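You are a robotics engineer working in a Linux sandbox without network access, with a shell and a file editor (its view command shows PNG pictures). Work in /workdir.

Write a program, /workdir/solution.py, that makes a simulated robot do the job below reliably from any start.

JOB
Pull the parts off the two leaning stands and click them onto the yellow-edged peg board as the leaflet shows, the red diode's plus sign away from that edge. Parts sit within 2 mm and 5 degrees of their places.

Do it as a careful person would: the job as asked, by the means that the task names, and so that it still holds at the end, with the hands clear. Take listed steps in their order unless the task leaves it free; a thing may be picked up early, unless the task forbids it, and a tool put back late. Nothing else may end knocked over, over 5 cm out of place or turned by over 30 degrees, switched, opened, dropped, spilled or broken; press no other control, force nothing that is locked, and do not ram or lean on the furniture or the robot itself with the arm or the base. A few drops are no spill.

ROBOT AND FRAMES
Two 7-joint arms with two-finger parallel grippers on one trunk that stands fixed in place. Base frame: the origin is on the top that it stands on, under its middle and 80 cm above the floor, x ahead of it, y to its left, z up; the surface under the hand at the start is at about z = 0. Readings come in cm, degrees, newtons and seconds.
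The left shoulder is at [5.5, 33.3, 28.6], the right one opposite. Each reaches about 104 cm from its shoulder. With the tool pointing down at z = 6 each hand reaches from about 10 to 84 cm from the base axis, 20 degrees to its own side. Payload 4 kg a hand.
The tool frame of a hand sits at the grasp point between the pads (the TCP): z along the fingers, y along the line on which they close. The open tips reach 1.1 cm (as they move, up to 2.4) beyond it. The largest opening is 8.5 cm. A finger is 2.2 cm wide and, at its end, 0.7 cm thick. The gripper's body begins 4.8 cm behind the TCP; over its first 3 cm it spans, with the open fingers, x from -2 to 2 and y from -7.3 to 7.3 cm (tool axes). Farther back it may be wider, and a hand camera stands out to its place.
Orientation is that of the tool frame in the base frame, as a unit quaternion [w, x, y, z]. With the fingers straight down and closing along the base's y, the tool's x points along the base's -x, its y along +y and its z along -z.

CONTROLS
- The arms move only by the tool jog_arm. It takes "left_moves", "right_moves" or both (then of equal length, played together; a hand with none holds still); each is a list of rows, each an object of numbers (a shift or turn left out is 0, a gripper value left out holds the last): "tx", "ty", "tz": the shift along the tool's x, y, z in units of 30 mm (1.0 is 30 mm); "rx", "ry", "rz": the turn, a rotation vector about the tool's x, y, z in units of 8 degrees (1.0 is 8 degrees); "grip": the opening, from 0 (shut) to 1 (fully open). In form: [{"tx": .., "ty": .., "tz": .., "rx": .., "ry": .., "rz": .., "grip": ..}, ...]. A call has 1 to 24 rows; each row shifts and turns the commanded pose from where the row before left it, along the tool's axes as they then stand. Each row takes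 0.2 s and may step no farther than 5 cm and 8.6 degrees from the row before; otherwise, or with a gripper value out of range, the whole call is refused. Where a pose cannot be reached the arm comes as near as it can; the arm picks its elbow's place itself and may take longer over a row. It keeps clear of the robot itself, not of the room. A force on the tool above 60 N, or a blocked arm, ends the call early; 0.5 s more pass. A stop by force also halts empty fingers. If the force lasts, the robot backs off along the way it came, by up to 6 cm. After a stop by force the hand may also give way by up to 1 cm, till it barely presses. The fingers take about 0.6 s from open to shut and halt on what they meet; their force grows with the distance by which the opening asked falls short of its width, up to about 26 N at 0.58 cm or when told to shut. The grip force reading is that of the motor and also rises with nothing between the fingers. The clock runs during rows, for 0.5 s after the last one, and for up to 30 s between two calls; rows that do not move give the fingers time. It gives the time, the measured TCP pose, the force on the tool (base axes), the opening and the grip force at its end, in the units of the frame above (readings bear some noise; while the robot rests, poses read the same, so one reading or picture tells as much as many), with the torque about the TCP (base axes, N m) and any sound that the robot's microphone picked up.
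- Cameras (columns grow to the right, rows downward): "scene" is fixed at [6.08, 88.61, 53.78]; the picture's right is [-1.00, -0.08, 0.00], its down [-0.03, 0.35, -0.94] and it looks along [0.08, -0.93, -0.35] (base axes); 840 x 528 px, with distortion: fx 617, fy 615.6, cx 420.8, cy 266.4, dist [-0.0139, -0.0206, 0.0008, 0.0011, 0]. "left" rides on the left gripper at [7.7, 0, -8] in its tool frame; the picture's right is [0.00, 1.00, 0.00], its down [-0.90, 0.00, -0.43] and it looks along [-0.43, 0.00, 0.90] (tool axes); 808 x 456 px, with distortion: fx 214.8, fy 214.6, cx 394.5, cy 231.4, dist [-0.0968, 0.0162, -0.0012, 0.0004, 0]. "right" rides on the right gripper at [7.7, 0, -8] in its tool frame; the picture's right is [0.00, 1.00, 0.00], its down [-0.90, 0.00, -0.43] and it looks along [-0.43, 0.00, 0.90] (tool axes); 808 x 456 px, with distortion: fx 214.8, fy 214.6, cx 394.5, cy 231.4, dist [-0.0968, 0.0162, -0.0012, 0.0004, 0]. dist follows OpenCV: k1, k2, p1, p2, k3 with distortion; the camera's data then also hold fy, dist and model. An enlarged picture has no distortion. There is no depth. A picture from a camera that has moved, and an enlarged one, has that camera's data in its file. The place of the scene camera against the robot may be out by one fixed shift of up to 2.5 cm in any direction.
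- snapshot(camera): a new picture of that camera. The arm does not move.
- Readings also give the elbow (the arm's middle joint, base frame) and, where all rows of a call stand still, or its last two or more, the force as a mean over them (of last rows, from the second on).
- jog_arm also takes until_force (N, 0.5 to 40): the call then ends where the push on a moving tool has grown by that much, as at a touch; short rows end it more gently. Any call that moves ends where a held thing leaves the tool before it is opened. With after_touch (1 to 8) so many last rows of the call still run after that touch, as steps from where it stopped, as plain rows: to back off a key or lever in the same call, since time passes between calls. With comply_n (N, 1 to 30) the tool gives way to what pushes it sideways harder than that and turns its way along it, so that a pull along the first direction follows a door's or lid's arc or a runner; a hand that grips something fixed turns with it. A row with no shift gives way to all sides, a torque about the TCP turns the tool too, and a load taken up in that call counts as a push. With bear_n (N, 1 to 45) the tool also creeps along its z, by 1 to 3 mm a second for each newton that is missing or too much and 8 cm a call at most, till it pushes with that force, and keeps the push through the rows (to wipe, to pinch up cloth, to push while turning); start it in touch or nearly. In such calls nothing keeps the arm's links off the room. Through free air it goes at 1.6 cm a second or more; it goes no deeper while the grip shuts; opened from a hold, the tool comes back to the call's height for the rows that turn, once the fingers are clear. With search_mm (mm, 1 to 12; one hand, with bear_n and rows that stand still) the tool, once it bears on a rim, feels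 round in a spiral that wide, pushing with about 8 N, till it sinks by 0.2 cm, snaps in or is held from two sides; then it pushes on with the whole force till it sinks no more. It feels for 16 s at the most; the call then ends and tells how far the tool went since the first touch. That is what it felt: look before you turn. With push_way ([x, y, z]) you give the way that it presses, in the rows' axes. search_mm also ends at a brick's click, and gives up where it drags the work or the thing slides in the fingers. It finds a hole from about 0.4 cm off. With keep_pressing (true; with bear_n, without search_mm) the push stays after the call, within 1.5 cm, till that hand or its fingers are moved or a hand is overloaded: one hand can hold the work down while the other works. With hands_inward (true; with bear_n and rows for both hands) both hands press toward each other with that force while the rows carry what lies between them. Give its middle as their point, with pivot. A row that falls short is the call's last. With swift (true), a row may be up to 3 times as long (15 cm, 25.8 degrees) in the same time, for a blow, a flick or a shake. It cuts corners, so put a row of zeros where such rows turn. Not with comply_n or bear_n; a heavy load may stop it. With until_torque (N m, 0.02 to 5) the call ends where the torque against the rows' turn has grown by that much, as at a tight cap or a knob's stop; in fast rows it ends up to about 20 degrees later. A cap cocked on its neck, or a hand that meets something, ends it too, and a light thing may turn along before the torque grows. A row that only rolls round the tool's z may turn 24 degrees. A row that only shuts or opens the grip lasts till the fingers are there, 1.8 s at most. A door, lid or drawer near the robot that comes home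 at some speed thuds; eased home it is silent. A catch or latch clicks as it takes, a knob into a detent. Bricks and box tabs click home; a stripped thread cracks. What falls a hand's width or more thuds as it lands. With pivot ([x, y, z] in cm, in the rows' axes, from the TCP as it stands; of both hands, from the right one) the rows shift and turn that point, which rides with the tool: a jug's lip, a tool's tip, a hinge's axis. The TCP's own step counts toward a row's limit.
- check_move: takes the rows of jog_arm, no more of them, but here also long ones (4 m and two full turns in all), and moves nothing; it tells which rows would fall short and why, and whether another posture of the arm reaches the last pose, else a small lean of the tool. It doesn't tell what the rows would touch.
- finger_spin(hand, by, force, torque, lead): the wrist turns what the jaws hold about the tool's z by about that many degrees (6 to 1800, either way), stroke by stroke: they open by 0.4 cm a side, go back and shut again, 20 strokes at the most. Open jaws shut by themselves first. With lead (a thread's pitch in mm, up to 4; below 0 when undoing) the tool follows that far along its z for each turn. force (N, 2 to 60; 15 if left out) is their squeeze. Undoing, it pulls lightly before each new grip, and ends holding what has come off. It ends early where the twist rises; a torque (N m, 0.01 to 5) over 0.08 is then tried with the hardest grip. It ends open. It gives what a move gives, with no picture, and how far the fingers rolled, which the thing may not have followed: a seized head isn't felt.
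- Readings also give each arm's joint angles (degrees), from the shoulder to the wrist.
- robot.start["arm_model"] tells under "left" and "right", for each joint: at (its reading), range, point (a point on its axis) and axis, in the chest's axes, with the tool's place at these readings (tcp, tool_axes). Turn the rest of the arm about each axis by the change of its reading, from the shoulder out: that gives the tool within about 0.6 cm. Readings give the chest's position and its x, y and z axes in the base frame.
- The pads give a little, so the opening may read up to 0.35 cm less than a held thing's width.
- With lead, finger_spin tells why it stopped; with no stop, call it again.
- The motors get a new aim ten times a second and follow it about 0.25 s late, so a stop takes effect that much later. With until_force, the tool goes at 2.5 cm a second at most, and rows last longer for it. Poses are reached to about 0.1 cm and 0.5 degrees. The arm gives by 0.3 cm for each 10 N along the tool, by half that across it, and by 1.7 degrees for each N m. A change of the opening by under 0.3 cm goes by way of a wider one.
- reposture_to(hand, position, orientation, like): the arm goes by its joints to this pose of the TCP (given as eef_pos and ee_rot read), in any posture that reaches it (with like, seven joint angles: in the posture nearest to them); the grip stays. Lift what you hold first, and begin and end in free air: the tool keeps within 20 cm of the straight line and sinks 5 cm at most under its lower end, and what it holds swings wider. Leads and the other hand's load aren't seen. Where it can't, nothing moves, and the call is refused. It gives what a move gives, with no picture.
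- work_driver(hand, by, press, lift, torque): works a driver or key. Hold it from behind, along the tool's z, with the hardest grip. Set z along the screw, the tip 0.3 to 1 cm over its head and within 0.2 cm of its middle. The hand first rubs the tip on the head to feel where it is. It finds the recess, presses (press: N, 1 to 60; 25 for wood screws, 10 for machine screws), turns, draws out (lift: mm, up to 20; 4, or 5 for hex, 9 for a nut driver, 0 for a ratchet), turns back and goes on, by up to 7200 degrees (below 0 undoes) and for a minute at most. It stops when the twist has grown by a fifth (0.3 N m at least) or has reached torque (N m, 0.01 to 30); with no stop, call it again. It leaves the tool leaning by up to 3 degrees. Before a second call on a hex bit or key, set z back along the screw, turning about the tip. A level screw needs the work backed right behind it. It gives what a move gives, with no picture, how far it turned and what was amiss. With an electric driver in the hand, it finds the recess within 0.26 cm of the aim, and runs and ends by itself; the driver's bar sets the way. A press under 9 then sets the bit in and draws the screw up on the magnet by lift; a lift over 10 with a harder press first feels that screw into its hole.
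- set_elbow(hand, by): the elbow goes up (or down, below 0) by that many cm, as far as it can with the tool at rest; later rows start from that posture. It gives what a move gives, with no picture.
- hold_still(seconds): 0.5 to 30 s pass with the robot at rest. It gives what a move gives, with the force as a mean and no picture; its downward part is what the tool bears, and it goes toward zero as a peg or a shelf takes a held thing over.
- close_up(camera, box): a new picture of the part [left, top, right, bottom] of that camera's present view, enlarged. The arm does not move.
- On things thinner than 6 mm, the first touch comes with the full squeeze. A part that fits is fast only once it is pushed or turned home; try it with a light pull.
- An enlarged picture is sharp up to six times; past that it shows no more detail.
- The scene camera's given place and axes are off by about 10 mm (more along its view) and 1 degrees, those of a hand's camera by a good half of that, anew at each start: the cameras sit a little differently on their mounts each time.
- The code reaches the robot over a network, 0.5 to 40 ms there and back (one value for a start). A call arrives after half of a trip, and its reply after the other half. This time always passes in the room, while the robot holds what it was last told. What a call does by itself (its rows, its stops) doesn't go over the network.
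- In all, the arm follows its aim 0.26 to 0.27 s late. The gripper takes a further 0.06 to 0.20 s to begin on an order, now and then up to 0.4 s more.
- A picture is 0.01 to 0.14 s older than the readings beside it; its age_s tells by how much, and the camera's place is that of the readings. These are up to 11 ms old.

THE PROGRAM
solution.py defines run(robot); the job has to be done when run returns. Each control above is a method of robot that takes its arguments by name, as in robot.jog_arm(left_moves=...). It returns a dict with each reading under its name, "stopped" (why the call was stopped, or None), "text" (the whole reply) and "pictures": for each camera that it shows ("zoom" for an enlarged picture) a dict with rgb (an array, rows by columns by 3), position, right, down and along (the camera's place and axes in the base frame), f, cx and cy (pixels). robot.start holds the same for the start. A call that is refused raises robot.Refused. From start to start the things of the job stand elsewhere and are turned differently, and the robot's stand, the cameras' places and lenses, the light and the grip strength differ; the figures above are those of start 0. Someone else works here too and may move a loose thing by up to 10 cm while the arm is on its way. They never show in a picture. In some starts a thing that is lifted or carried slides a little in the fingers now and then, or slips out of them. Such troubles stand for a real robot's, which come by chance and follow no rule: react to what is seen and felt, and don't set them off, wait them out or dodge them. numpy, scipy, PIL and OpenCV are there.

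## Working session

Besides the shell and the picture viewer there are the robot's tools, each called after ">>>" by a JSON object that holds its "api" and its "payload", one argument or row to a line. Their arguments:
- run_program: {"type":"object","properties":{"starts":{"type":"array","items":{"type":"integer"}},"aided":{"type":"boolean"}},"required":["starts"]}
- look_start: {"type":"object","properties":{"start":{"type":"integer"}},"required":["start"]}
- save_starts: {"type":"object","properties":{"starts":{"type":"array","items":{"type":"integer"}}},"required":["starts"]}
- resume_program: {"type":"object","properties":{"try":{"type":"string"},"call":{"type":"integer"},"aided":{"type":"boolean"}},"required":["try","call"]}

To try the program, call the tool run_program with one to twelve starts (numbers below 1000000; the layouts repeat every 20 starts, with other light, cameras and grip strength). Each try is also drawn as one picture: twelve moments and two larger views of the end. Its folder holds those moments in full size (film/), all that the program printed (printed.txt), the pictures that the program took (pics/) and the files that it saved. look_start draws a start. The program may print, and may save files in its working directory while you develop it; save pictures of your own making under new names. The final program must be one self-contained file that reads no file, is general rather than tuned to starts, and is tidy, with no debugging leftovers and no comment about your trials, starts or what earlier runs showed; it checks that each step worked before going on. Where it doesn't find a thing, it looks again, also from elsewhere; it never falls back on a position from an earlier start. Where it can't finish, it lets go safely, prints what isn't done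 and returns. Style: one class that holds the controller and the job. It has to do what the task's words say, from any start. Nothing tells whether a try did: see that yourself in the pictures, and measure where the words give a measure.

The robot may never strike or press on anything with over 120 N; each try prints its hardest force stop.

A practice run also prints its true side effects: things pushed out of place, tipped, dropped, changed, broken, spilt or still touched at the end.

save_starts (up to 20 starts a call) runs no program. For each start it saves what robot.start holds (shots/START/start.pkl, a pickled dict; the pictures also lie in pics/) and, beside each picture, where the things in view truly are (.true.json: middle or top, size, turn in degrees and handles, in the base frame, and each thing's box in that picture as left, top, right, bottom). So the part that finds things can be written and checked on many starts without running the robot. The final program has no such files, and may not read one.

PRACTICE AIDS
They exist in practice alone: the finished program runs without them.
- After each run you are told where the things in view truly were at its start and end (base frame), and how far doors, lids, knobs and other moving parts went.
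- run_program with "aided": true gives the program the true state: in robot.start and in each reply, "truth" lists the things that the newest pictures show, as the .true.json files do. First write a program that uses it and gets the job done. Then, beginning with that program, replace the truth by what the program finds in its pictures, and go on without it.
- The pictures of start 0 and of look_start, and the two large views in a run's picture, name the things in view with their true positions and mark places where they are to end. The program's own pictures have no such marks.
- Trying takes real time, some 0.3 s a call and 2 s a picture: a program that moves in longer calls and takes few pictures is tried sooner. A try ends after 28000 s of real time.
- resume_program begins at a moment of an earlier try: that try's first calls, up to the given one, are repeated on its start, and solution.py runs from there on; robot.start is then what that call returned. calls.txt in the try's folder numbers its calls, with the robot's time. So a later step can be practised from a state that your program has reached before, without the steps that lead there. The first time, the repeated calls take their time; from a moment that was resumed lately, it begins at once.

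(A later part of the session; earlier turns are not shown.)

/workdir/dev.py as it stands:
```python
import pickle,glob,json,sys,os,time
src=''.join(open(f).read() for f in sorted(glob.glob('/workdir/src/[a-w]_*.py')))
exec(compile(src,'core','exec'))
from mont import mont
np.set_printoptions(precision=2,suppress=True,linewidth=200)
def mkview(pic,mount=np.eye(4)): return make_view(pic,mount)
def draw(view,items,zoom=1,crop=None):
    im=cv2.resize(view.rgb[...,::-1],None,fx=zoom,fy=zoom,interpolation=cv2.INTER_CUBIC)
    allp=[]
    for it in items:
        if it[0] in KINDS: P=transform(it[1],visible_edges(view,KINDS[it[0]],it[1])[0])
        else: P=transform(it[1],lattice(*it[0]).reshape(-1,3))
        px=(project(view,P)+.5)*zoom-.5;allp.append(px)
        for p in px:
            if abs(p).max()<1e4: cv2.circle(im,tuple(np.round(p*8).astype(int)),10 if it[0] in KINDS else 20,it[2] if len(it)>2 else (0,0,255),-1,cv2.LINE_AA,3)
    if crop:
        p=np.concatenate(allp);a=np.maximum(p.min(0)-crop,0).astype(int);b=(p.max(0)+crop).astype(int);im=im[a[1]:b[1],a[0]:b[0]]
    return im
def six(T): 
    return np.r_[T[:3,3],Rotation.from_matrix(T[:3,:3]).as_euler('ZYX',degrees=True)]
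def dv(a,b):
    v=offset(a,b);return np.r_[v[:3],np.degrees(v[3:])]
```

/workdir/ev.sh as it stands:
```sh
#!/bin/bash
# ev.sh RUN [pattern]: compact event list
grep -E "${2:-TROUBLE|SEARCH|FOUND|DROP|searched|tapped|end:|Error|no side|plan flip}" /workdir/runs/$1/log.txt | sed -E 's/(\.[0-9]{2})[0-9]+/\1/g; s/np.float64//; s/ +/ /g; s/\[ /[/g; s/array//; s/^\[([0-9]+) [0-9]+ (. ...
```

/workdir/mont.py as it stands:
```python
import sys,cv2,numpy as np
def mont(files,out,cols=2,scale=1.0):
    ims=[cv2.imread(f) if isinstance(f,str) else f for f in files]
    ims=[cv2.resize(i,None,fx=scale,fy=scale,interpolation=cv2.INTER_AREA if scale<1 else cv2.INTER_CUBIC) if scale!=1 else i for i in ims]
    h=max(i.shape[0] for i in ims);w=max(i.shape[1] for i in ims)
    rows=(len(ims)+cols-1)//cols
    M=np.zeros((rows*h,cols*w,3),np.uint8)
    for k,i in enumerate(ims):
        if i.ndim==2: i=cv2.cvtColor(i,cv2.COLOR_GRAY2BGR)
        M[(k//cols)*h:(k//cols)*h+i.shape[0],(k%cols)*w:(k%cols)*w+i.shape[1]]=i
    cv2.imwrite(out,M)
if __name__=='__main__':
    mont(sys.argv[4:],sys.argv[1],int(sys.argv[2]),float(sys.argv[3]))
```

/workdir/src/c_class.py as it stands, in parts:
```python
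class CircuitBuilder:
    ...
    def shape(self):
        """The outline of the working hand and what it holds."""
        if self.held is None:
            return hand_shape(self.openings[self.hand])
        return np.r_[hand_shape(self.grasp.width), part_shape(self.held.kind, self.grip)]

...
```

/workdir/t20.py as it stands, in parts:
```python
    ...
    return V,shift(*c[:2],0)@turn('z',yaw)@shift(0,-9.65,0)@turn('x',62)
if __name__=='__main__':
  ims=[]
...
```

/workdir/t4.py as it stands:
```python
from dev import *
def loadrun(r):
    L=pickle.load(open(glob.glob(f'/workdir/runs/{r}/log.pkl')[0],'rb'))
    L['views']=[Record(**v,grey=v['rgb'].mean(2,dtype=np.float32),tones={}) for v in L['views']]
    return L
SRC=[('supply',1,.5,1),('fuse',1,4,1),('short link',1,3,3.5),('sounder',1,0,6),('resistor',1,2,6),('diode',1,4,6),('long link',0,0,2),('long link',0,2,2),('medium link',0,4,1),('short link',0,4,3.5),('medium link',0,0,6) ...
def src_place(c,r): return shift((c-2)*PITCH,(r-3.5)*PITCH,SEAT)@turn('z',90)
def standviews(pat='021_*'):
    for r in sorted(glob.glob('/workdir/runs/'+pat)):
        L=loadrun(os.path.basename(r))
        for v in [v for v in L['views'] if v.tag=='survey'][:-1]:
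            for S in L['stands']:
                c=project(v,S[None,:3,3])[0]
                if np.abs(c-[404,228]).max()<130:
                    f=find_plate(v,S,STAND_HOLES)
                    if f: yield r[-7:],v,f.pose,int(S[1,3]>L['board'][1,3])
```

>>> {"api": "run_program", "payload": {
  "starts": [102,103,104,105,107,108,110,111,116,117]
}}

```text
start 102: the program ran to its end; ended at 782 s after 567 calls; force stops 0; side effects: none; picture: runs/033_start102/film.png
truly, at the start (base frame, cm): yellow-edged peg board middle [29.2, 6.5, 0.8], turned -90.0 degrees; supply block middle [30.3, 31.4, 5.4], turned -86.0 degrees; fuse card middle [31.4, 21.6, 4.8], turned 4.0 degrees; sounder card middle [41.7, 33.5, 13.5], turned 4.0 degrees; resistor card middle [42.1, 27.9, 13.5], turned 4.0 degrees; long link middle [24.9, -8.0, 6.5], turned -2.0 degrees; medium link middle [33.7, -8.3, 13.4], turned -2.0 degrees; diode card middle [42.4, 22.3, 13.5], turned 4.0 degrees; long link middle [24.7, -13.6, 6.5], turned -2.0 degrees; medium link middle [33.5, -13.9, 13.4], turned -2.0 degrees; medium link middle [22.3, -19.1, 4.8], turned -2.0 degrees; medium link middle [33.3, -19.5, 13.4], turned -2.0 degrees; short link middle [36.8, 24.8, 9.1], turned 4.0 degrees; short link middle [27.8, -19.3, 9.1], turned -2.0 degrees; module stand middle [37.0, 27.6, 7.8], turned -86.0 degrees; leaflet middle [60.8, 9.2, 13.3], turned -92.0 degrees
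truly, at the end (base frame, cm): yellow-edged peg board middle [29.2, 6.5, 0.8], turned -90.0 degrees; supply block middle [23.9, 13.5, 2.5], turned -90.0 degrees; fuse card middle [21.1, 3.7, 1.7], turned -90.0 degrees; sounder card middle [29.5, 3.7, 1.8], turned 0.0 degrees; resistor card middle [23.9, -1.9, 1.8], turned 0.0 degrees; long link middle [32.3, 12.1, 2.4], turned -180.0 degrees; medium link middle [35.1, 3.7, 2.4], turned -180.0 degrees; diode card middle [29.5, -1.9, 2.5], turned -180.0 degrees; long link middle [37.9, 6.5, 1.7], turned 90.0 degrees; medium link middle [35.1, -1.9, 1.7], turned 180.0 degrees; medium link middle [21.1, 9.3, 2.4], turned 90.0 degrees; medium link middle [23.9, 3.7, 2.4], turned -180.0 degrees; short link middle [21.1, -0.5, 2.4], turned -90.0 degrees; short link middle [37.9, -0.5, 2.4], turned -90.0 degrees; fan middle [33.5, 50.6, 4.0], turned to -0.0 degrees (shut 0.0, open 360.0); three-stud link middle [36.3, 53.4, 1.6], turned -90.0 degrees
truly, parts that move: fan switch slides from 0 (shut) to 6 (open) mm: 0 at the start, 0 to 0 on the way, 0 at the end; fan turns from 0 (shut) to 360 (open) degrees: -0 at the start, -0 to -0 on the way, -0 at the end

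start 103: the program ran to its end; ended at 1222 s after 693 calls; force stops 0; side effects: none; picture: runs/033_start103/film.png
truly, at the start (base frame, cm): yellow-edged peg board middle [31.1, 32.3, 0.8], turned -96.0 degrees; supply block middle [27.1, 58.4, 5.4], turned -92.0 degrees; fuse card middle [27.2, 48.6, 4.8], turned -2.0 degrees; sounder card middle [38.6, 59.4, 13.5], turned -2.0 degrees; resistor card middle [38.4, 53.8, 13.5], turned -2.0 degrees; long link middle [29.2, 14.9, 6.5], turned 6.0 degrees; medium link middle [37.9, 15.8, 13.4], turned 6.0 degrees; diode card middle [38.2, 48.2, 13.5], turned -2.0 degrees; long link middle [29.7, 9.3, 6.5], turned 6.0 degrees; medium link middle [38.5, 10.3, 13.4], turned 6.0 degrees; medium link middle [28.1, 3.6, 4.8], turned 6.0 degrees; medium link middle [39.1, 4.7, 13.4], turned 6.0 degrees; short link middle [32.8, 51.2, 9.1], turned -2.0 degrees; short link middle [33.6, 4.1, 9.1], turned 6.0 degrees; link stand middle [33.4, 9.7, 7.8], turned -84.0 degrees; power plug middle [25.6, -2.0, 3.9], turned -90.0 degrees
truly, at the end (base frame, cm): yellow-edged peg board middle [31.8, 32.1, 0.8], turned -99.0 degrees; supply block middle [27.6, 39.8, 2.5], turned -99.0 degrees; fuse card middle [23.4, 30.6, 1.7], turned -99.0 degrees; sounder card middle [31.7, 29.3, 1.8], turned -8.0 degrees; resistor card middle [25.3, 24.6, 1.8], turned -9.0 degrees; long link middle [32.2, 19.3, 1.8], turned 54.0 degrees; medium link middle [37.9, 15.8, 13.4], turned 6.0 degrees; diode card middle [38.2, 48.2, 13.5], turned -2.0 degrees; long link middle [40.4, 30.8, 1.7], turned -99.0 degrees; medium link middle [24.2, 36.1, 2.4], turned -98.0 degrees; medium link middle [28.1, 3.5, 4.8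], turned 6.0 degrees; medium link middle [36.4, 22.9, 1.7], turned 170.0 degrees; short link middle [32.8, 51.2, 9.1], turned -2.0 degrees; short link middle [33.6, 4.1, 9.1], turned 6.0 degrees; fan middle [33.5, 75.6, 4.0], turned to -0.0 degrees (shut 0.0, open 360.0); reed switch module middle [25.1, 67.2, 1.6], turned -90.0 degrees
truly, parts that move: speed knob turns from 0 (shut) to 180 (open) degrees: -0 at the start, -0 to -0 on the way, -0 at the end; fan turns from 0 (shut) to 360 (open) degrees: -0 at the start, -0 to -0 on the way, -0 at the end; slide switch slides from 0 (shut) to 6 (open) mm: 0 at the start, 0 to 0 on the way, 0 at the end
Stopped: the long link is nowhere to be seen. Not on the board: long link, diode, medium link, medium link, short link, short link.

start 104: the program ran to its end; ended at 1073 s after 702 calls; force stops 0; side effects: none; picture: runs/033_start104/film.png
truly, at the start (base frame, cm): yellow-edged peg board middle [23.2, 25.6, 0.8], turned 95.0 degrees; supply block middle [16.7, 50.7, 5.4], turned -86.0 degrees; fuse card middle [17.8, 40.9, 4.8], turned 4.0 degrees; sounder card middle [28.1, 52.8, 13.5], turned 4.0 degrees; resistor card middle [28.4, 47.2, 13.5], turned 4.0 degrees; long link middle [15.2, 10.1, 6.5], turned 5.0 degrees; medium link middle [24.0, 10.9, 13.4], turned 5.0 degrees; diode card middle [28.8, 41.6, 13.5], turned 4.0 degrees; long link middle [15.7, 4.6, 6.5], turned 5.0 degrees; medium link middle [24.5, 5.3, 13.4], turned 5.0 degrees; medium link middle [13.9, -1.2, 4.8], turned 5.0 degrees; medium link middle [24.9, -0.3, 13.4], turned 5.0 degrees; short link middle [23.1, 44.1, 9.1], turned 4.0 degrees; short link middle [19.4, -0.8, 9.1], turned 5.0 degrees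; power lead middle [30.5, -5.0, 1.0]; clear spacer middle [34.0, -9.5, 1.6], turned -90.0 degrees
truly, at the end (base frame, cm): yellow-edged peg board middle [23.2, 25.6, 0.8], turned 95.0 degrees; supply block middle [29.0, 19.0, 2.5], turned 94.0 degrees; fuse card middle [31.0, 29.0, 1.7], turned 95.0 degrees; sounder card middle [22.6, 28.3, 1.8], turned -176.0 degrees; resistor card middle [27.8, 34.4, 1.8], turned -175.0 degrees; long link middle [14.5, 24.9, 1.7], turned 94.0 degrees; medium link middle [16.6, 33.5, 1.7], turned -175.0 degrees; diode card middle [22.2, 33.9, 2.5], turned 4.0 degrees; long link middle [20.5, 19.8, 2.4], turned -175.0 degrees; medium link middle [31.5, 23.4, 2.4], turned -86.0 degrees; medium link middle [28.2, 28.8, 2.4], turned 4.0 degrees; medium link middle [17.1, 27.9, 2.4], turned -176.0 degrees; short link middle [30.7, 33.2, 2.4], turned -85.0 degrees; short link middle [13.9, 31.9, 2.4], turned -85.0 degrees; fan middle [28.5, 70.6, 4.0], turned to -0.0 degrees (shut 0.0, open 360.0); speed knob middle [20.1, 73.4, 2.5], turned to -0.0 degrees (shut 0.0, open 180.0)
truly, parts that move: fan turns from 0 (shut) to 360 (open) degrees: -0 at the start, -0 to -0 on the way, -0 at the end; speed knob turns from 0 (shut) to 180 (open) degrees: -0 at the start, -0 to -0 on the way, -0 at the end

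start 105: the program ran to its end; ended at 992 s after 716 calls; force stops 0; side effects: none; picture: runs/033_start105/film.png
truly, at the start (base frame, cm): yellow-edged peg board middle [36.7, 6.2, 0.8], turned -84.0 degrees; supply block middle [21.5, 31.0, 5.4], turned -87.0 degrees; fuse card middle [22.5, 21.2, 4.8], turned 3.0 degrees; sounder card middle [32.9, 33.0, 13.5], turned 3.0 degrees; resistor card middle [33.2, 27.5, 13.5], turned 3.0 degrees; long link middle [18.8, -9.9, 6.5], turned 0.0 degrees; medium link middle [27.6, -10.0, 13.4], turned 0.0 degrees; diode card middle [33.5, 21.9, 13.5], turned 3.0 degrees; long link middle [18.8, -15.5, 6.5], turned 0.0 degrees; medium link middle [27.6, -15.6, 13.4], turned 0.0 degrees; medium link middle [16.5, -21.1, 4.8], turned 0.0 degrees; medium link middle [27.5, -21.2, 13.4], turned 0.0 degrees; short link middle [27.9, 24.3, 9.1], turned 3.0 degrees; short link middle [22.0, -21.2, 9.1], turned 0.0 degrees; module stand middle [28.1, 27.1, 7.8], turned -87.0 degrees; link stand middle [22.4, -15.6, 7.8], turned -90.0 degrees
truly, at the end (base frame, cm): yellow-edged peg board middle [36.7, 6.1, 0.8], turned -84.0 degrees; supply block middle [30.7, 12.5, 2.5], turned -83.0 degrees; fuse card middle [29.0, 2.4, 1.7], turned -83.0 degrees; sounder card middle [37.3, 3.4, 1.8], turned 7.0 degrees; resistor card middle [32.4, -2.8, 1.8], turned 7.0 degrees; long link middle [39.2, 12.0, 2.4], turned -174.0 degrees; medium link middle [42.9, 4.0, 2.4], turned -174.0 degrees; diode card middle [38.0, -2.2, 2.5], turned -174.0 degrees; long link middle [45.4, 7.1, 1.7], turned 97.0 degrees; medium link middle [28.4, 8.0, 2.4], turned 96.0 degrees; medium link middle [43.5, -1.6, 1.7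], turned -174.0 degrees; medium link middle [31.8, 2.7, 2.4], turned -174.0 degrees; short link middle [29.5, -1.7, 2.4], turned -83.0 degrees; short link middle [46.2, 0.1, 2.4], turned -84.0 degrees; battery block middle [27.9, 63.2, 1.6], turned -90.0 degrees; fan switch module middle [25.1, 59.0, 1.6], turned -90.0 degrees
truly, parts that move: fan switch slides from 0 (shut) to 6 (open) mm: 0 at the start, 0 to 0 on the way, 0 at the end

start 107: the program ran to its end; ended at 906 s after 669 calls; force stops 0; side effects: none; picture: runs/033_start107/film.png
truly, at the start (base frame, cm): yellow-edged peg board middle [27.8, 6.7, 0.8], turned -8.0 degrees; supply block middle [26.9, 33.6, 5.4], turned -92.0 degrees; fuse card middle [27.1, 23.8, 4.8], turned -2.0 degrees; sounder card middle [38.5, 34.6, 13.5], turned -2.0 degrees; resistor card middle [38.3, 29.0, 13.5], turned -2.0 degrees; long link middle [24.7, -8.9, 6.5], turned -3.0 degrees; medium link middle [33.5, -9.4, 13.4], turned -3.0 degrees; diode card middle [38.1, 23.4, 13.5], turned -2.0 degrees; long link middle [24.4, -14.5, 6.5], turned -3.0 degrees; medium link middle [33.2, -15.0, 13.4], turned -3.0 degrees; medium link middle [21.8, -20.0, 4.8], turned -3.0 degrees; medium link middle [32.8, -20.6, 13.4], turned -3.0 degrees; short link middle [32.7, 26.4, 9.1], turned -2.0 degrees; short link middle [27.3, -20.3, 9.1], turned -3.0 degrees; link stand middle [28.0, -14.7, 7.8], turned -93.0 degrees; leaflet middle [57.4, 3.0, 13.3], turned -97.0 degrees
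truly, at the end (base frame, cm): yellow-edged peg board middle [27.8, 6.8, 0.8], turned -8.0 degrees; supply block middle [20.1, 2.5, 2.5], turned -8.0 degrees; fuse card middle [29.5, -1.6, 1.7], turned -8.0 degrees; sounder card middle [30.6, 6.7, 1.8], turned 82.0 degrees; resistor card middle [35.4, 0.4, 1.8], turned 82.0 degrees; long link middle [29.0, 15.4, 1.7], turned 172.0 degrees; medium link middle [37.0, 11.5, 1.7], turned -98.0 degrees; diode card middle [36.2, 5.9, 2.5], turned -98.0 degrees; long link middle [22.7, 10.7, 2.4], turned 82.0 degrees; medium link middle [31.4, 12.3, 2.4], turned 82.0 degrees; medium link middle [23.9, -0.8, 2.4], turned 172.0 degrees; medium link middle [29.8, 1.2, 2.4], turned 82.0 degrees; short link middle [33.6, -2.2, 2.4], turned 171.0 degrees; short link middle [36.0, 14.4, 2.4], turned 172.0 degrees; battery block middle [27.9, 63.2, 1.6], turned -90.0 degrees; fan switch module middle [25.1, 59.0, 1.6], turned -90.0 degrees
truly, parts that move: fan turns from 0 (shut) to 360 (open) degrees: -0 at the start, -0 to -0 on the way, -0 at the end; fan switch slides from 0 (shut) to 6 (open) mm: 0 at the start, 0 to 0 on the way, 0 at the end

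start 108: the program ran to its end; ended at 781 s after 535 calls; force stops 0; side effects: none; picture: runs/033_start108/film.png
truly, at the start (base frame, cm): yellow-edged peg board middle [39.3, 6.2, 0.8], turned 92.0 degrees; supply block middle [26.6, 29.8, 5.4], turned -83.0 degrees; fuse card middle [28.3, 20.1, 4.8], turned 7.0 degrees; sounder card middle [37.9, 32.6, 13.5], turned 7.0 degrees; resistor card middle [38.5, 27.0, 13.5], turned 7.0 degrees; long link middle [29.6, -7.8, 6.5], turned -4.0 degrees; medium link middle [38.4, -8.4, 13.4], turned -4.0 degrees; diode card middle [39.2, 21.5, 13.5], turned 7.0 degrees; long link middle [29.2, -13.3, 6.5], turned -4.0 degrees; medium link middle [38.0, -14.0, 13.4], turned -4.0 degrees; medium link middle [26.6, -18.8, 4.8], turned -4.0 degrees; medium link middle [37.6, -19.6, 13.4], turned -4.0 degrees; short link middle [33.4, 23.6, 9.1], turned 7.0 degrees; short link middle [32.1, -19.2, 9.1], turned -4.0 degrees; module stand middle [33.5, 26.4, 7.8], turned -83.0 degrees; three-stud link middle [52.5, 43.0, 0.9], turned -93.0 degrees
truly, at the end (base frame, cm): yellow-edged peg board middle [39.4, 6.2, 0.8], turned 92.0 degrees; supply block middle [44.9, -0.6, 2.5], turned 93.0 degrees; fuse card middle [47.3, 9.3, 1.7], turned 92.0 degrees; sounder card middle [38.9, 9.0, 1.8], turned -178.0 degrees; resistor card middle [44.3, 14.8, 1.8], turned -177.0 degrees; medium link middle [33.2, 14.4, 1.7], turned -178.0 degrees; diode card middle [38.7, 14.6, 2.5], turned 2.0 degrees; long link middle [36.4, 0.5, 2.4], turned -178.0 degrees; medium link middle [33.3, 8.8, 2.4], turned -178.0 degrees; medium link middle [47.5, 3.7, 2.4], turned 92.0 degrees; medium link middle [44.5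, 9.2, 2.4], turned -178.0 degrees; short link middle [47.2, 13.5, 2.4], turned 92.0 degrees; short link middle [30.4, 12.9, 2.4], turned 91.0 degrees; battery block middle [27.9, 63.2, 1.6], turned -90.0 degrees; fan switch module middle [25.1, 59.0, 1.6], turned -90.0 degrees; three-stud link middle [30.7, 59.0, 1.6], turned -90.0 degrees
truly, parts that move: fan switch slides from 0 (shut) to 6 (open) mm: 0 at the start, 0 to 0 on the way, 0 at the end

start 110: the program ran to its end; ended at 1173 s after 872 calls; force stops 0; side effects: none; picture: runs/033_start110/film.png
truly, at the start (base frame, cm): yellow-edged peg board middle [30.2, 6.8, 0.8], turned -91.0 degrees; supply block middle [27.5, 30.8, 5.4], turned -91.0 degrees; fuse card middle [27.8, 21.0, 4.8], turned -1.0 degrees; sounder card middle [39.1, 31.9, 13.5], turned -1.0 degrees; resistor card middle [38.9, 26.3, 13.5], turned -1.0 degrees; long link middle [28.3, -9.2, 6.5], turned 9.0 degrees; medium link middle [37.1, -7.8, 13.4], turned 9.0 degrees; diode card middle [38.8, 20.7, 13.5], turned -1.0 degrees; long link middle [29.2, -14.7, 6.5], turned 9.0 degrees; medium link middle [37.9, -13.3, 13.4], turned 9.0 degrees; medium link middle [27.9, -20.6, 4.8], turned 9.0 degrees; medium link middle [38.8, -18.8, 13.4], turned 9.0 degrees; short link middle [33.4, 23.7, 9.1], turned -1.0 degrees; short link middle [33.4, -19.7, 9.1], turned 9.0 degrees; link stand middle [32.8, -14.1, 7.8], turned -81.0 degrees; module stand middle [33.8, 26.4, 7.8], turned -91.0 degrees
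truly, at the end (base frame, cm): yellow-edged peg board middle [30.4, 6.9, 0.8], turned -90.0 degrees; supply block middle [25.2, 13.9, 2.5], turned -90.0 degrees; fuse card middle [22.3, 4.1, 1.7], turned -90.0 degrees; sounder card middle [30.7, 4.1, 1.8], turned 0.0 degrees; resistor card middle [25.1, -1.5, 1.8], turned 0.0 degrees; long link middle [33.6, 12.5, 2.4], turned 180.0 degrees; medium link middle [36.3, -1.5, 1.7], turned 179.0 degrees; diode card middle [30.7, -1.5, 2.5], turned 180.0 degrees; long link middle [39.2, 6.9, 1.7], turned 90.0 degrees; medium link middle [22.4, 9.7, 2.4], turned 90.0 degrees; medium link middle [25.1, 4.1, 2.4], turned 180.0 degrees; medium link middle [36.3, 4.1, 2.4], turned 180.0 degrees; short link middle [33.4, 23.7, 9.1], turned -1.0 degrees; short link middle [37.9, 1.1, 1.5], turned -89.0 degrees; battery block middle [27.9, 63.2, 1.6], turned -90.0 degrees; fan switch module middle [25.1, 59.0, 1.6], turned -90.0 degrees
truly, parts that move: fan switch slides from 0 (shut) to 6 (open) mm: 0 at the start, 0 to 0 on the way, 0 at the end
Stopped: the short link could not be put on (the fingers missed the short link). Not on the board: short link, short link.

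start 111: the program ran to its end; ended at 992 s after 646 calls; force stops 0; side effects: none; picture: runs/033_start111/film.png
truly, at the start (base frame, cm): yellow-edged peg board middle [29.0, 29.1, 0.8], turned -91.0 degrees; supply block middle [24.3, 57.9, 5.4], turned -98.0 degrees; fuse card middle [23.5, 48.2, 4.8], turned -8.0 degrees; sounder card middle [35.9, 57.8, 13.5], turned -8.0 degrees; resistor card middle [35.1, 52.3, 13.5], turned -8.0 degrees; long link middle [21.0, 14.4, 6.5], turned 4.0 degrees; medium link middle [29.8, 15.0, 13.4], turned 4.0 degrees; diode card middle [34.4, 46.7, 13.5], turned -8.0 degrees; long link middle [21.4, 8.8, 6.5], turned 4.0 degrees; medium link middle [30.2, 9.4, 13.4], turned 4.0 degrees; medium link middle [19.6, 3.1, 4.8], turned 4.0 degrees; medium link middle [30.6, 3.8, 13.4], turned 4.0 degrees; short link middle [29.3, 50.2, 9.1], turned -8.0 degrees; short link middle [25.1, 3.4, 9.1], turned 4.0 degrees; red diode module middle [59.3, -11.4, 15.3], turned 180.0 degrees; leaflet middle [54.7, 27.4, 13.3], turned -88.0 degrees
truly, at the end (base frame, cm): yellow-edged peg board middle [29.1, 29.0, 0.8], turned -91.0 degrees; supply block middle [23.9, 36.1, 2.5], turned -91.0 degrees; fuse card middle [20.9, 26.4, 1.7], turned -91.0 degrees; sounder card middle [29.3, 26.2, 1.8], turned -1.0 degrees; resistor card middle [23.6, 20.7, 1.8], turned -1.0 degrees; long link middle [37.8, 28.9, 1.7], turned -91.0 degrees; medium link middle [34.8, 20.5, 1.7], turned 179.0 degrees; diode card middle [29.2, 20.6, 2.5], turned 179.0 degrees; long link middle [32.3, 34.6, 2.4], turned 179.0 degrees; medium link middle [21.0, 32.0, 2.4], turned -91.0 degrees; medium link middle [23.7, 26.3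, 2.4], turned -1.0 degrees; medium link middle [34.9, 26.1, 2.4], turned 179.0 degrees; short link middle [20.9, 22.2, 2.4], turned -90.0 degrees; short link middle [37.7, 21.9, 2.4], turned -91.0 degrees; fan middle [28.5, 75.6, 4.0], turned to -0.0 degrees (shut 0.0, open 360.0); three-stud link middle [25.7, 67.2, 1.6], turned -90.0 degrees
truly, parts that move: slide switch slides from 0 (shut) to 6 (open) mm: 0 at the start, 0 to 0 on the way, 0 at the end; fan turns from 0 (shut) to 360 (open) degrees: -0 at the start, -0 to -0 on the way, -0 at the end

start 116: the program ran to its end; ended at 950 s after 690 calls; force stops 0; side effects: none; picture: runs/033_start116/film.png
truly, at the start (base frame, cm): yellow-edged peg board middle [34.7, 7.4, 0.8], turned -92.0 degrees; supply block middle [21.8, 33.3, 5.4], turned -94.0 degrees; fuse card middle [21.7, 23.5, 4.8], turned -4.0 degrees; sounder card middle [33.4, 34.0, 13.5], turned -4.0 degrees; resistor card middle [33.0, 28.4, 13.5], turned -4.0 degrees; long link middle [34.0, -8.2, 6.5], turned 0.0 degrees; medium link middle [42.8, -8.2, 13.4], turned 0.0 degrees; diode card middle [32.7, 22.8, 13.5], turned -4.0 degrees; long link middle [34.0, -13.8, 6.5], turned 0.0 degrees; medium link middle [42.8, -13.8, 13.4], turned 0.0 degrees; medium link middle [31.8, -19.4, 4.8], turned 0.0 degrees; medium link middle [42.8, -19.4, 13.4], turned 0.0 degrees; short link middle [27.4, 25.9, 9.1], turned -4.0 degrees; short link middle [37.3, -19.4, 9.1], turned 0.0 degrees; link stand middle [37.7, -13.8, 7.8], turned -90.0 degrees; three-stud link middle [52.5, 43.0, 0.9], turned -93.0 degrees
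truly, at the end (base frame, cm): yellow-edged peg board middle [34.8, 7.3, 0.8], turned -92.0 degrees; supply block middle [29.7, 14.4, 2.5], turned -93.0 degrees; fuse card middle [26.6, 4.7, 1.7], turned -91.0 degrees; sounder card middle [35.0, 4.5, 1.8], turned -2.0 degrees; resistor card middle [29.3, -1.0, 1.8], turned -2.0 degrees; long link middle [38.1, 12.8, 2.4], turned 178.0 degrees; medium link middle [40.6, 4.3, 2.4], turned 178.0 degrees; diode card middle [34.9, -1.1, 2.5], turned 178.0 degrees; long link middle [43.5, 7.0, 1.7], turned 89.0 degrees; medium link middle [29.4, 4.6, 2.4], turned 178.0 degrees; medium link middle [26.8, 10.3, 2.4], turned 88.0 degrees; medium link middle [40.5, -1.3, 1.7], turned 178.0 degrees; short link middle [26.5, 0.5, 2.4], turned 88.0 degrees; short link middle [43.3, 0.0, 2.4], turned -92.0 degrees; battery block middle [27.9, 63.2, 1.6], turned -90.0 degrees; fan switch module middle [25.1, 59.0, 1.6], turned -90.0 degrees
truly, parts that move: fan switch slides from 0 (shut) to 6 (open) mm: 0 at the start, 0 to 0 on the way, 0 at the end

start 117: the program ran to its end; ended at 765 s after 553 calls; force stops 0; side effects: none; picture: runs/033_start117/film.png
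truly, at the start (base frame, cm): yellow-edged peg board middle [30.5, 5.0, 0.8], turned -92.0 degrees; supply block middle [20.0, 29.8, 5.4], turned -84.0 degrees; fuse card middle [21.5, 20.1, 4.8], turned 6.0 degrees; sounder card middle [31.3, 32.4, 13.5], turned 6.0 degrees; resistor card middle [31.9, 26.8, 13.5], turned 6.0 degrees; long link middle [32.5, -10.2, 6.5], turned 3.0 degrees; medium link middle [41.3, -9.7, 13.4], turned 3.0 degrees; diode card middle [32.5, 21.2, 13.5], turned 6.0 degrees; long link middle [32.8, -15.8, 6.5], turned 3.0 degrees; medium link middle [41.6, -15.3, 13.4], turned 3.0 degrees; medium link middle [30.9, -21.5, 4.8], turned 3.0 degrees; medium link middle [41.9, -20.9, 13.4], turned 3.0 degrees; short link middle [26.7, 23.5, 9.1], turned 6.0 degrees; short link middle [36.4, -21.2, 9.1], turned 3.0 degrees; link stand middle [36.5, -15.6, 7.8], turned -87.0 degrees; leaflet middle [60.4, 9.6, 13.3], turned -91.0 degrees
truly, at the end (base frame, cm): yellow-edged peg board middle [30.4, 4.9, 0.8], turned -91.0 degrees; supply block middle [25.3, 12.0, 2.5], turned -92.0 degrees; fuse card middle [22.3, 2.3, 1.7], turned -92.0 degrees; sounder card middle [30.7, 2.1, 1.8], turned -1.0 degrees; resistor card middle [24.9, -3.4, 1.8], turned -2.0 degrees; long link middle [33.7, 10.4, 2.4], turned 178.0 degrees; medium link middle [22.4, 7.9, 2.4], turned 88.0 degrees; diode card middle [30.5, -3.5, 2.5], turned 179.0 degrees; long link middle [39.1, 4.7, 1.7], turned 89.0 degrees; medium link middle [36.1, -3.6, 1.7], turned 178.0 degrees; medium link middle [25.1, 2.2, 2.4], turned 179.0 degrees; medium link middle [36.3, 2.0, 2.4], turned 178.0 degrees; short link middle [22.2, -1.9, 2.4], turned -91.0 degrees; short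 link middle [38.9, -2.3, 2.4], turned -92.0 degrees; battery block middle [27.9, 63.2, 1.6], turned -90.0 degrees; fan switch module middle [25.1, 59.0, 1.6], turned -90.0 degrees
truly, parts that move: fan switch slides from 0 (shut) to 6 (open) mm: 0 at the start, 0 to 0 on the way, 0 at the end
```

```bash
cd /workdir; for s in 033_start103 033_start110; do echo == $s; ./ev.sh $s 'TROUBLE|SEARCH|FOUND|DROP|searched|tapped|Error|REF|plan flip' 130 | tail -34; done; for s in runs/033*; do echo $s $(grep -c TROUBLE $s/log.txt) $(grep -c "DROP board" $s/log.txt) $(grep -c slipped $s/log.txt) $(grep -c searched $s/log.txt) $(grep -c REFIT $s/log.txt); done
```

```text
== 033_start103
98l DROP board belief [-6.27 -2.35 6.03]
98l TROUBLE RuntimeError('the left hand finds no way to [19.7 37. 5.6]')
102l DROP board belief [3.3 0.96 -3.33]
107l TROUBLE RuntimeError('the board is not where it was')
151l searched [0.75 0.68 0.6 0.17 -0.27 1.46] [0.7, 0.3, 6.2] False
152l TROUBLE RuntimeError('the supply does not go into its seat')
174l searched [0.44 0.15 0.2 0.41 0.15 -0.38] [-0.2, 0.6, 1.1] True
242l searched [0.19 0.01 0.02 0.18 0.38 -0.16] [0.5, 0.2, -0.2] True
307l searched [-0.16 0.07 0.06 0.51 0.19 -0.44] [0.4, 0.2, 0.3] True
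326l DROP board belief [-2.26 1.09 -7.49]
333l TROUBLE RuntimeError('the board is not where it was')
346l searched [-0.05 -0.35 0.31 0.24 1.71 0.11] [0.0, -0.2, 0.9] True
386r searched [0.07 0.15 -0.03 0.52 0.64 0.41] [-0.8, 0.3, 1.3] True
413l TROUBLE RuntimeError('the long link has slipped out of the fingers')
433l SEARCH long link 0.56 0 [33.69 21.6 1.79 54.09 -3.63 5.73]
465l SEARCH long link 0.55 0 [33.84 21.54 1.8 -125.89 3.49 7.42]
501l SEARCH long link 0.21 90 [40.81 35.95 17.11 -94.11 3.94 64.09]
522l SEARCH long link 0.26 90 [42.82 18.44 15.11 50.21 20.04 -57.91]
539l SEARCH long link 0.0 0 [37.53 36.68 5.07 -15.15 51.03 -1.08]
554l SEARCH long link 0.49 0 [33.84 21.48 1.77 -125.76 3.07 2.72]
576r SEARCH long link 0.52 0 [33.76 21.61 1.78 -126.94 3.64 -0.83]
591r SEARCH long link 0.64 0 [33.67 21.68 1.76 -126.66 3.5 -0.86]
623r SEARCH long link 0.19 90 [43.65 40.88 19.1 -85.51 15.19 55.9 ]
638r SEARCH long link 0.41 0 [35.54 23.88 1.96 53.12 -3.9 -0.85]
654r SEARCH long link 0.07 0 [38.12 36.96 3.67 -26.54 35.22 41.77]
671r SEARCH long link 0.64 0 [33.7 21.78 1.73 53.37 -3.59 0.78]
== 033_start110
116r DROP board belief [4.03 -1.14 -2.58]
122r TROUBLE RuntimeError('the board is not where it was')
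167r searched [-0.22 -0.02 -0.11 -0.11 0.08 0.32] [0.2, 0.6, 0.1] True
200r searched [-0.24 -0.02 -0.12 0.15 0.24 0. ] [-0.7, 0.7, 0.2] True
223l DROP board belief [3.38 0.87 -7.91]
229l TROUBLE RuntimeError('the board is not where it was')
311l searched [-0.07 0.13 -0.02 -0.07 -0.03 -0.19] [1.1, -0.9, 0.3] True
345l searched [0.04 0.15 0.08 -0.2 0.38 0.22] [0.5, -0.6, 1.0] True
380r searched [0.15 0.02 0.12 0.33 -0.09 -0.13] [-1.2, -0.9, 0.4] True
418l searched [0.11 0.16 0.01 -0.27 0.05 -0.07] [-0.8, -0.7, 0.0] True
485l searched [1.29 0.02 0.02 2.6 -5.92 0.18] [-0.1, 1.1, 1.7] False
492l tapped [-0.02 0.12 0.28 -0.31 -0.06 -0.19] [-2.2, 1.8, 11.0]
496l TROUBLE RuntimeError('the short link does not click on')
518l TROUBLE RuntimeError('the fingers missed the short link')
545l TROUBLE RuntimeError('the fingers missed the short link')
runs/033_start102 3 1 0 5 0
runs/033_start103 5 3 1 6 0
runs/033_start104 2 1 0 3 5
runs/033_start105 7 6 2 2 2
runs/033_start107 4 3 0 1 2
runs/033_start108 2 2 0 1 2
runs/033_start110 17 2 0 7 0
runs/033_start111 4 4 0 2 4
runs/033_start116 6 3 0 7 2
runs/033_start117 2 2 0 2 0
```

```bash
cd /workdir; for s in 033_start103 033_start110 033_start102; do echo == $s; grep -E "mount|LEAFLET|\] pressed|\] grip" runs/$s/log.txt | sed -E 's/ +/ /g; s/\[ /[/g' | cut -c1-110 | head -17; done
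```

```text
== 033_start103
[28 44 l] mount [-0.26 0.42 -0.78 0.01 -0.34 0. ] [31.34 32.23 1.11 -95.34 -0.03 0.1 ]
[41 72 l] LEAFLET [47.34 32.23 0. -96. 0. 62. ]
[78 134 r] mount [-0.66 0.06 1.09 -0.03 0.22 -0.46] [31.41 32.34 1.07 -96.15 -0.1 -0.04]
[116 186 l] grip [-0.09 0.01 -0.07 0.78 -1.04 0. ] 1.0
[147 225 l] grip [0.72 0.13 -0.1 1.97 0.19 0.26] 0.64
[150 229 l] pressed [0.03 -0.03 0.62 0.38 -0.17 0.17] [0.4, -0.5, 1.0] False
[169 260 l] grip [0.43 0.11 -0.13 -0.76 -0.21 1.06] 0.81
[173 264 l] pressed [0.06 0.1 0.52 -0.16 0.23 -0.32] [-0.6, -0.2, 0.4] False
[202 312 l] grip [-0.14 -0.01 0.07 0.36 -0.25 0.27] 0.95
[206 317 l] pressed [-0.06 0.05 0.13 0.05 -0.06 0.01] [-0.1, 0.8, 0.6] True
[238 363 l] grip [0.28 0.01 -0.01 0.46 0.21 0.12] 1.0
[241 367 l] pressed [-0.02 -0.1 0.33 -0.05 0.36 0.18] [0.3, -0.5, 0.7] False
[269 401 l] grip [0.16 0.02 -0.11 -0.07 -0.04 -0.3 ] 0.99
[273 406 l] pressed [0.15 0.07 0.03 0.14 0.09 -0.22] [1.7, 0.9, 0.0] True
[301 452 l] grip [-0.06 -0.01 -0.03 0.66 -0.13 -0.05] 0.95
[306 457 l] pressed [0.04 -0.03 0.35 -0.12 -0.02 -0.44] [-0.1, -0.2, -0.3] False
[343 514 l] grip [-0.21 -0.39 -0.33 -0.74 -0.74 1.51] 0.8
== 033_start110
[29 42 l] mount [0.08 0.51 -0.16 0.15 0.19 -0. ] [30.55 6.9 1.14 -90.99 0. -0. ]
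[39 55 l] LEAFLET [51.05 6.9 0. -87. 0. 62. ]
[77 118 r] mount [-0.22 0.08 -1.61 0.19 -0.31 -0.21] [30.6 6.81 1.1 -90.28 -0.01 0.03]
[98 145 r] grip [-0.06 0.05 -0.33 0.85 -2.36 0.49] 0.99
[100 149 r] pressed [-0.01 -0.01 -0. 0.63 0.09 0.11] [-0.6, -2.9, -0.1] True
[132 186 r] grip [0.2 0.04 -0.08 0.3 -0.72 0.3 ] 0.97
[134 190 r] pressed [0.13 -0.09 -0.06 0.09 -0.66 -0.22] [-2.1, -1.6, 2.1] True
[161 225 r] grip [-0.13 -0.03 0.08 0.2 -0.41 0.05] 1.0
[166 232 r] pressed [0.04 0.02 0.2 -0.22 -0.15 0.2 ] [-0.3, -0.1, 0.0] False
[195 267 r] grip [-0.24 -0.03 -0. -0.04 0.69 0.02] 1.0
[199 272 r] pressed [-0. 0.01 0.22 -0.19 0.35 0. ] [-0.4, -0.7, -0.4] False
[241 334 l] grip [-0.05 0.06 0.02 -0.64 0.18 0.01] 0.96
[243 337 l] pressed [-0.11 0.12 -0. -0.06 -0.17 0.11] [-1.7, -0.2, 0.0] True
[272 378 l] grip [-0.08 -0.17 0.01 2.01 1.55 1.43] 0.92
[277 384 l] pressed [-0.11 0.06 0.08 0.3 0.49 0.09] [0.9, -1.0, 0.5] True
[307 428 l] grip [-0.03 0.06 0.04 -0.31 -0.92 -0.13] 0.87
[310 432 l] pressed [-0.01 -0.1 0.26 0.09 -0.03 -0.03] [0.0, -0.1, 0.4] False
== 033_start102
[30 48 l] mount [0.44 0.08 -0.73 0.47 -0.16 0.08] [29.65 6.57 1.07 -89.87 0.09 0.16]
[40 56 l] LEAFLET [51.15 6.57 0. -93. 0. 62. ]
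[79 112 r] mount [0.35 -0.41 -0.32 -0.36 -0.24 -0.05] [29.68 6.46 1.12 -90.11 -0.05 0.15]
[144 174 r] grip [-0.12 -0. -0.08 0.86 -1.94 0.11] 1.0
[149 180 r] pressed [-0.04 0.06 0.04 0.11 -0.19 0.01] [0.6, -0.8, 1.6] False
[176 212 r] grip [0.04 -0.02 0.05 0.17 -0.86 0. ] 0.98
[180 217 r] pressed [-0.08 0. 0.3 -0.25 0.28 -0.22] [0.3, 0.0, 1.3] False
[208 255 r] grip [-0.18 0.02 0.08 -0.08 0.24 -0.21] 1.0
[211 260 r] pressed [0.04 0.06 0.32 -0.11 0.15 0.02] [0.3, 0.5, 0.9] False
[241 296 r] grip [-0.23 0.02 0.11 0.01 1.44 0.09] 1.0
[244 301 r] pressed [0.01 0.05 0.23 -0.07 -0.08 -0.07] [-0.4, 1.0, 1.3] False
[278 355 l] grip [-0.15 0.09 -0.07 0.31 -0.19 0.06] 0.92
[280 359 l] pressed [-0.08 0.15 -0. -0.07 -0.1 -0.02] [0.0, -1.3, 0.3] True
[308 402 l] grip [-0.09 -0.1 -0.02 1.14 -0.07 0.31] 0.91
[313 407 l] pressed [-0.03 0.07 0.1 0.4 0.12 0.13] [0.3, -1.2, 0.4] True
[349 458 l] grip [-0.1 0.08 -0.11 -0.71 0.39 0.13] 0.91
[352 461 l] pressed [0.04 -0.11 0.39 0.19 0.02 0.05] [0.2, -0.2, 0.3] False
```

```bash
cd /workdir; for s in runs/026* runs/031* runs/033*; do echo ${s#runs/} $(grep -c "\] pressed" $s/log.txt) $(grep -c searched $s/log.txt) $(grep mount $s/log.txt | sed -E 's/^\[[0-9 ]+(.)\] mount/\1/; s/\].*/]/; s/ +/ /g'); done
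```

```text
026_start27 13 5 l [ 0.25 -0.14 -1.56 0.06 0.23 0.23] r [-0.24 -0.51 0.13 0.05 -0.04 -0.37]
026_start29 13 4 l [ 0.05 -0.12 0.17 -0.18 -0.11 0.06] r [ 0.06 0.03 0.33 -0.31 0.07 0.18]
026_start31 13 0 l [ 0.08 -0.25 0.51 -0.83 0.31 0.22] r [ 0.32 0.19 -1.31 0.21 0.17 -0.01]
026_start32 4 0 l [-0.11 -0.02 -0.12 -0.16 -0.16 -0.2 ] r [-0.21 -0.15 0.02 -0.01 0.2 0.07]
026_start34 13 1 l [ 0.04 0.04 0.38 -0.03 -0.17 0.13] r [-0.07 0.36 -1.31 -0.28 -0.2 -0.16]
026_start35 13 3 l [-0.83 0.07 -0.37 -0.17 0.46 -0.37] r [-0.1 0.32 -0.79 -0.34 -0.27 -0.31]
026_start36 13 3 l [ 0.24 0.31 -0.27 -0.5 -0.3 -0.17] r [ 0.37 0.11 -1.48 0.12 -0.02 0.09]
026_start38 13 1 l [ 0.22 -0.09 -0.58 -0.16 0.08 -0.03] r [ 0.2 -0.04 0.02 -0.62 -0.06 0.21]
031_start75 4 0 l [-0.35 0.04 -1.15 0.05 -0.62 -0.18] r [-0.01 -0.18 1.1 -0.04 0.02 -0.37]
031_start76 13 0 l [ 0.38 0.01 0.61 -0.42 0.23 0.38] r [-0.27 0.06 -0.7 -0.06 0.09 -0.13]
031_start77 10 0 l [-0.33 0.41 0.16 -0.47 -0.33 0.14] r [ 0.02 0.37 0.5 -0.07 -0.38 -0.19]
031_start78 13 1 l [-0.46 -0.08 -0.31 0.04 -0.18 0.02] r [ 0.11 -0.04 1.37 -0.37 -0.44 -0.02]
031_start79 13 2 l [-0.03 0.27 0.92 -0.26 -0.67 -0.75] r [-0.54 -0.18 0.13 -0.22 0.17 0.04]
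031_start80 1 0 l [ 0.47 -0.66 0.19 0.22 -0.26 0.41] r [-0.01 -0.01 -0.28 -0.16 -0.68 0.25]
033_start102 13 5 l [ 0.44 0.08 -0.73 0.47 -0.16 0.08] r [ 0.35 -0.41 -0.32 -0.36 -0.24 -0.05]
033_start103 8 6 l [-0.26 0.42 -0.78 0.01 -0.34 0. ] r [-0.66 0.06 1.09 -0.03 0.22 -0.46]
033_start104 13 3 l [ 0.26 0.49 -0.31 0.12 -0.08 -0.05] r [ 0.78 -0.04 0.28 -0.09 0.03 -0.12]
033_start105 12 2 l [ 0.04 -0.1 0.39 -0.82 -0.19 0.4 ] r [ 0.24 0.08 -1.67 0.16 0.18 0.28]
033_start107 13 1 l [ 0.18 0.21 -0.6 -0.01 -0.15 -0.21] r [ 0.25 0.07 -0.65 0.07 0.02 -0.26]
033_start108 13 1 l [ 0.47 0.49 0.21 -0.29 -0.34 -0.16] r [-0.47 0.26 -0.76 -0.32 0.05 0.08]
033_start110 12 7 l [ 0.08 0.51 -0.16 0.15 0.19 -0. ] r [-0.22 0.08 -1.61 0.19 -0.31 -0.21]
033_start111 13 2 l [ 0.21 -0.01 0.25 0.29 0.03 0.5 ] r [-0.04 0.43 0.52 0.01 0. 0.22]
033_start116 14 7 l [ 0.47 -0.25 -0.78 0.24 0.2 0.08] r [-0.24 -0.43 -0.84 -0.05 -0.37 -0.05]
033_start117 13 2 l [-0.41 -0.06 0.43 -0.01 0.22 -0.16] r [ 0.58 -0. -0.46 -0.63 0.05 0.26]
```

```bash
cd /workdir; grep -v CHECK runs/033_start110/log.txt | awk -F'[][ ]' '$2>=455 && $2<=575' | grep -vE "follow|reposture|jog_arm" | sed -E 's/ +/ /g; s/\[ /[/g' | cut -c1-150 | head -40; cat > t24.py <<'E'
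from t4 import *
def show(r,ns,out='v/a.png',cols=3,size=(620,440),extra=None):
    L=loadrun(r);ims=[]
    for v in L['views']:
        if v.n in ns:
            items=[(n,p,(0,0,255)) for n,p in v.parts]
            if v.held: items.append((v.held,v.stated@np.linalg.inv(v.camera)@v.grip,(255,0,255)))
            im=draw(v,items);k=min(size[0]/im.shape[1],size[1]/im.shape[0]);im=cv2.resize(im,None,fx=k,fy=k,interpolation=cv2.INTER_AREA)
            cv2.putText(im,'%d %s'%(v.n,v.tag),(5,20),0,.6,(0,255,255),2);ims.append(im)
    mont(ims,out,cols)
if __name__=='__main__':
    if len(sys.argv)==2: print([(v.n,v.tag) for v in loadrun(sys.argv[1])['views']])
    else: show(sys.argv[1],list(map(int,sys.argv[2:])))
E
python t24.py 033_start110 | cut -c1-900; python t24.py 033_start103
```

```text
[456 647 l] check medium link [-0.01 0.02 0.02 -0. 0. 0.15] 1.0
[456 647 l] plan ('short link', 5.5, 6, 1, 0) 5 left (180, 0, 0) [33.6 -19.62 8.78 -171.62 38.18 -0.02] 
[463 658 l] check short link [-0.03 -0. 0.01 0.02 0.09 -0.01] 0.97
[467 663 l] at [-0.05 0.04 0.14 0.03 -0.22 -0.01]
[468 664 l] closed 1.41 1.38 [0.6, -1.3, -0.3]
[479 687 l] grip [0.02 -0.06 0.04 0.03 3.06 -0.14] 0.84
[484 692 l] pressed [0.03 -0.03 0.51 -0.17 0.46 0.36] [-0.3, 4.6, 1.6] False
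[485 706 l] searched [1.29 0.02 0.02 2.6 -5.92 0.18] [-0.1, 1.1, 1.7] False
[492 715 l] tapped [-0.02 0.12 0.28 -0.31 -0.06 -0.19] [-2.2, 1.8, 11.0]
[496 718 l] check short link [0.3 -0.01 -0.02 0.01 -0.08 -0.36] 0.55
[496 718 l] TROUBLE RuntimeError('the short link does not click on')
[506 726 l] plan ('short link', 5.5, 6, 1, 0) 17 left (0, 0, 24) [38.8 0.25 1.79 88.62 -0.57 0.52] 
[511 736 l] check short link [-0.36 -0.06 0.03 0.01 -0.38 -0.17] 0.65
[515 741 l] at [-0.04 0.08 -0.07 0.1 -0.29 -0.02]
[516 742 l] closed 0.0 1.38 [0.2, 0.1, -0.1]
[518 744 l] TROUBLE RuntimeError('the fingers missed the short link')
[529 750 l] plan ('short link', 5.5, 6, 1, 0) 18 left (180, 0, -12) [38.84 -0.14 1.88 88.38 -1.02 0.04] 
[535 762 l] check short link [0.46 0.07 -0.02 0.02 -0.09 0.07] 0.57
[542 769 l] at [0.02 -0.1 0.04 0.02 0.04 0.07]
[543 770 l] closed 0.0 1.38 [0.5, 0.5, -0.5]
[545 773 l] TROUBLE RuntimeError('the fingers missed the short link')
[554 779 l] plan ('short link', 5.5, 6, 1, 0) 12 right (180, 0, 0) [38.74 0.34 1.84 88.48 -0.94 0.33] 
[566 802 r] check short link [-0.09 0. -0.01 0.02 -0.05 0.03] 0.62
[573 809 r] at [-0.12 -0.09 0.02 -0.05 -0.01 -0.08]
[574 811 r] closed 0.0 1.38 [-0.7, 0.4, 1.9]
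[(110, 'check_part'), (122, 'press_on'), (125, 'find_board'), (126, 'find_board'), (217, 'check_part'), (229, 'press_on'), (232, 'find_board'), (233, 'find_board'), (234, 'find_board'), (496, 'check_part'), (500, 'find_board'), (506, 'find_board'), (511, 'check_part'), (521, 'find_board'), (535, 'check_part'), (548, 'find_board'), (566, 'check_part'), (579, 'find_board'), (590, 'check_part'), (602, 'find_board'), (614, 'check_part'), (627, 'find_board'), (644, 'check_part'), (657, 'find_board'), (676, 'check_part'), (686, 'find_board'), (692, 'find_board'), (697, 'check_part'), (707, 'find_board'), (713, 'find_board'), (718, 'check_part'), (728, 'find_board'), (744, 'check_part'), (754, 'find_board'), (768, 'check_part'), (781, 'find_board'), (798, 'check_part'), (808, 'find_board'), (819, 'check_part'), (832, 'find_board'), (849, 'check_part'), (861, 'find_board')]
[(90, 'check_part'), (101, 'find_board'), (102, 'find_board'), (107, 'press_on'), (110, 'find_board'), (111, 'find_board'), (144, 'press_on'), (147, 'press_on'), (155, 'find_board'), (333, 'press_on'), (336, 'find_board'), (337, 'find_board'), (403, 'check_part'), (417, 'find_board'), (418, 'find_board')]
```

```bash
cd /workdir; ls runs/033_start110/pics | grep png | awk 'NR>60 && NR<90' | tr '\n' ' '; grep -nE "^ *(479|496|511|475|476) " runs/033_start110/calls.txt | cut -c1-160; python t24.py 033_start110 496 511 535; cp v/a.png v/b.png; python t24.py 033_start103 90 144 147; python mont.py v/a.png 1 1 v/b.png v/a.png
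```

```text
341_zoom.png 344_zoom.png 354_zoom.png 360_zoom.png 377_zoom.png 380_zoom.png 389_zoom.png 401_zoom.png 415_zoom.png 418_zoom.png 426_zoom.png 439_zoom.png 454_zoom.png 457_zoom.png 467_zoom.png 475_zoom.png 491_zoom.png 494_zoom.png 501_zoom.png 508_zoom.png 522_zoom.png 525_zoom.png 543_zoom.png 547_left.png 552_left.png 553_zoom.png 558_zoom.png 569_left.png 574_left.png 475:475 684.2 s jog_arm
476:476 684.3 s close_up
479:479 686.9 s close_up
496:496 718.6 s close_up
511:511 735.9 s close_up
```

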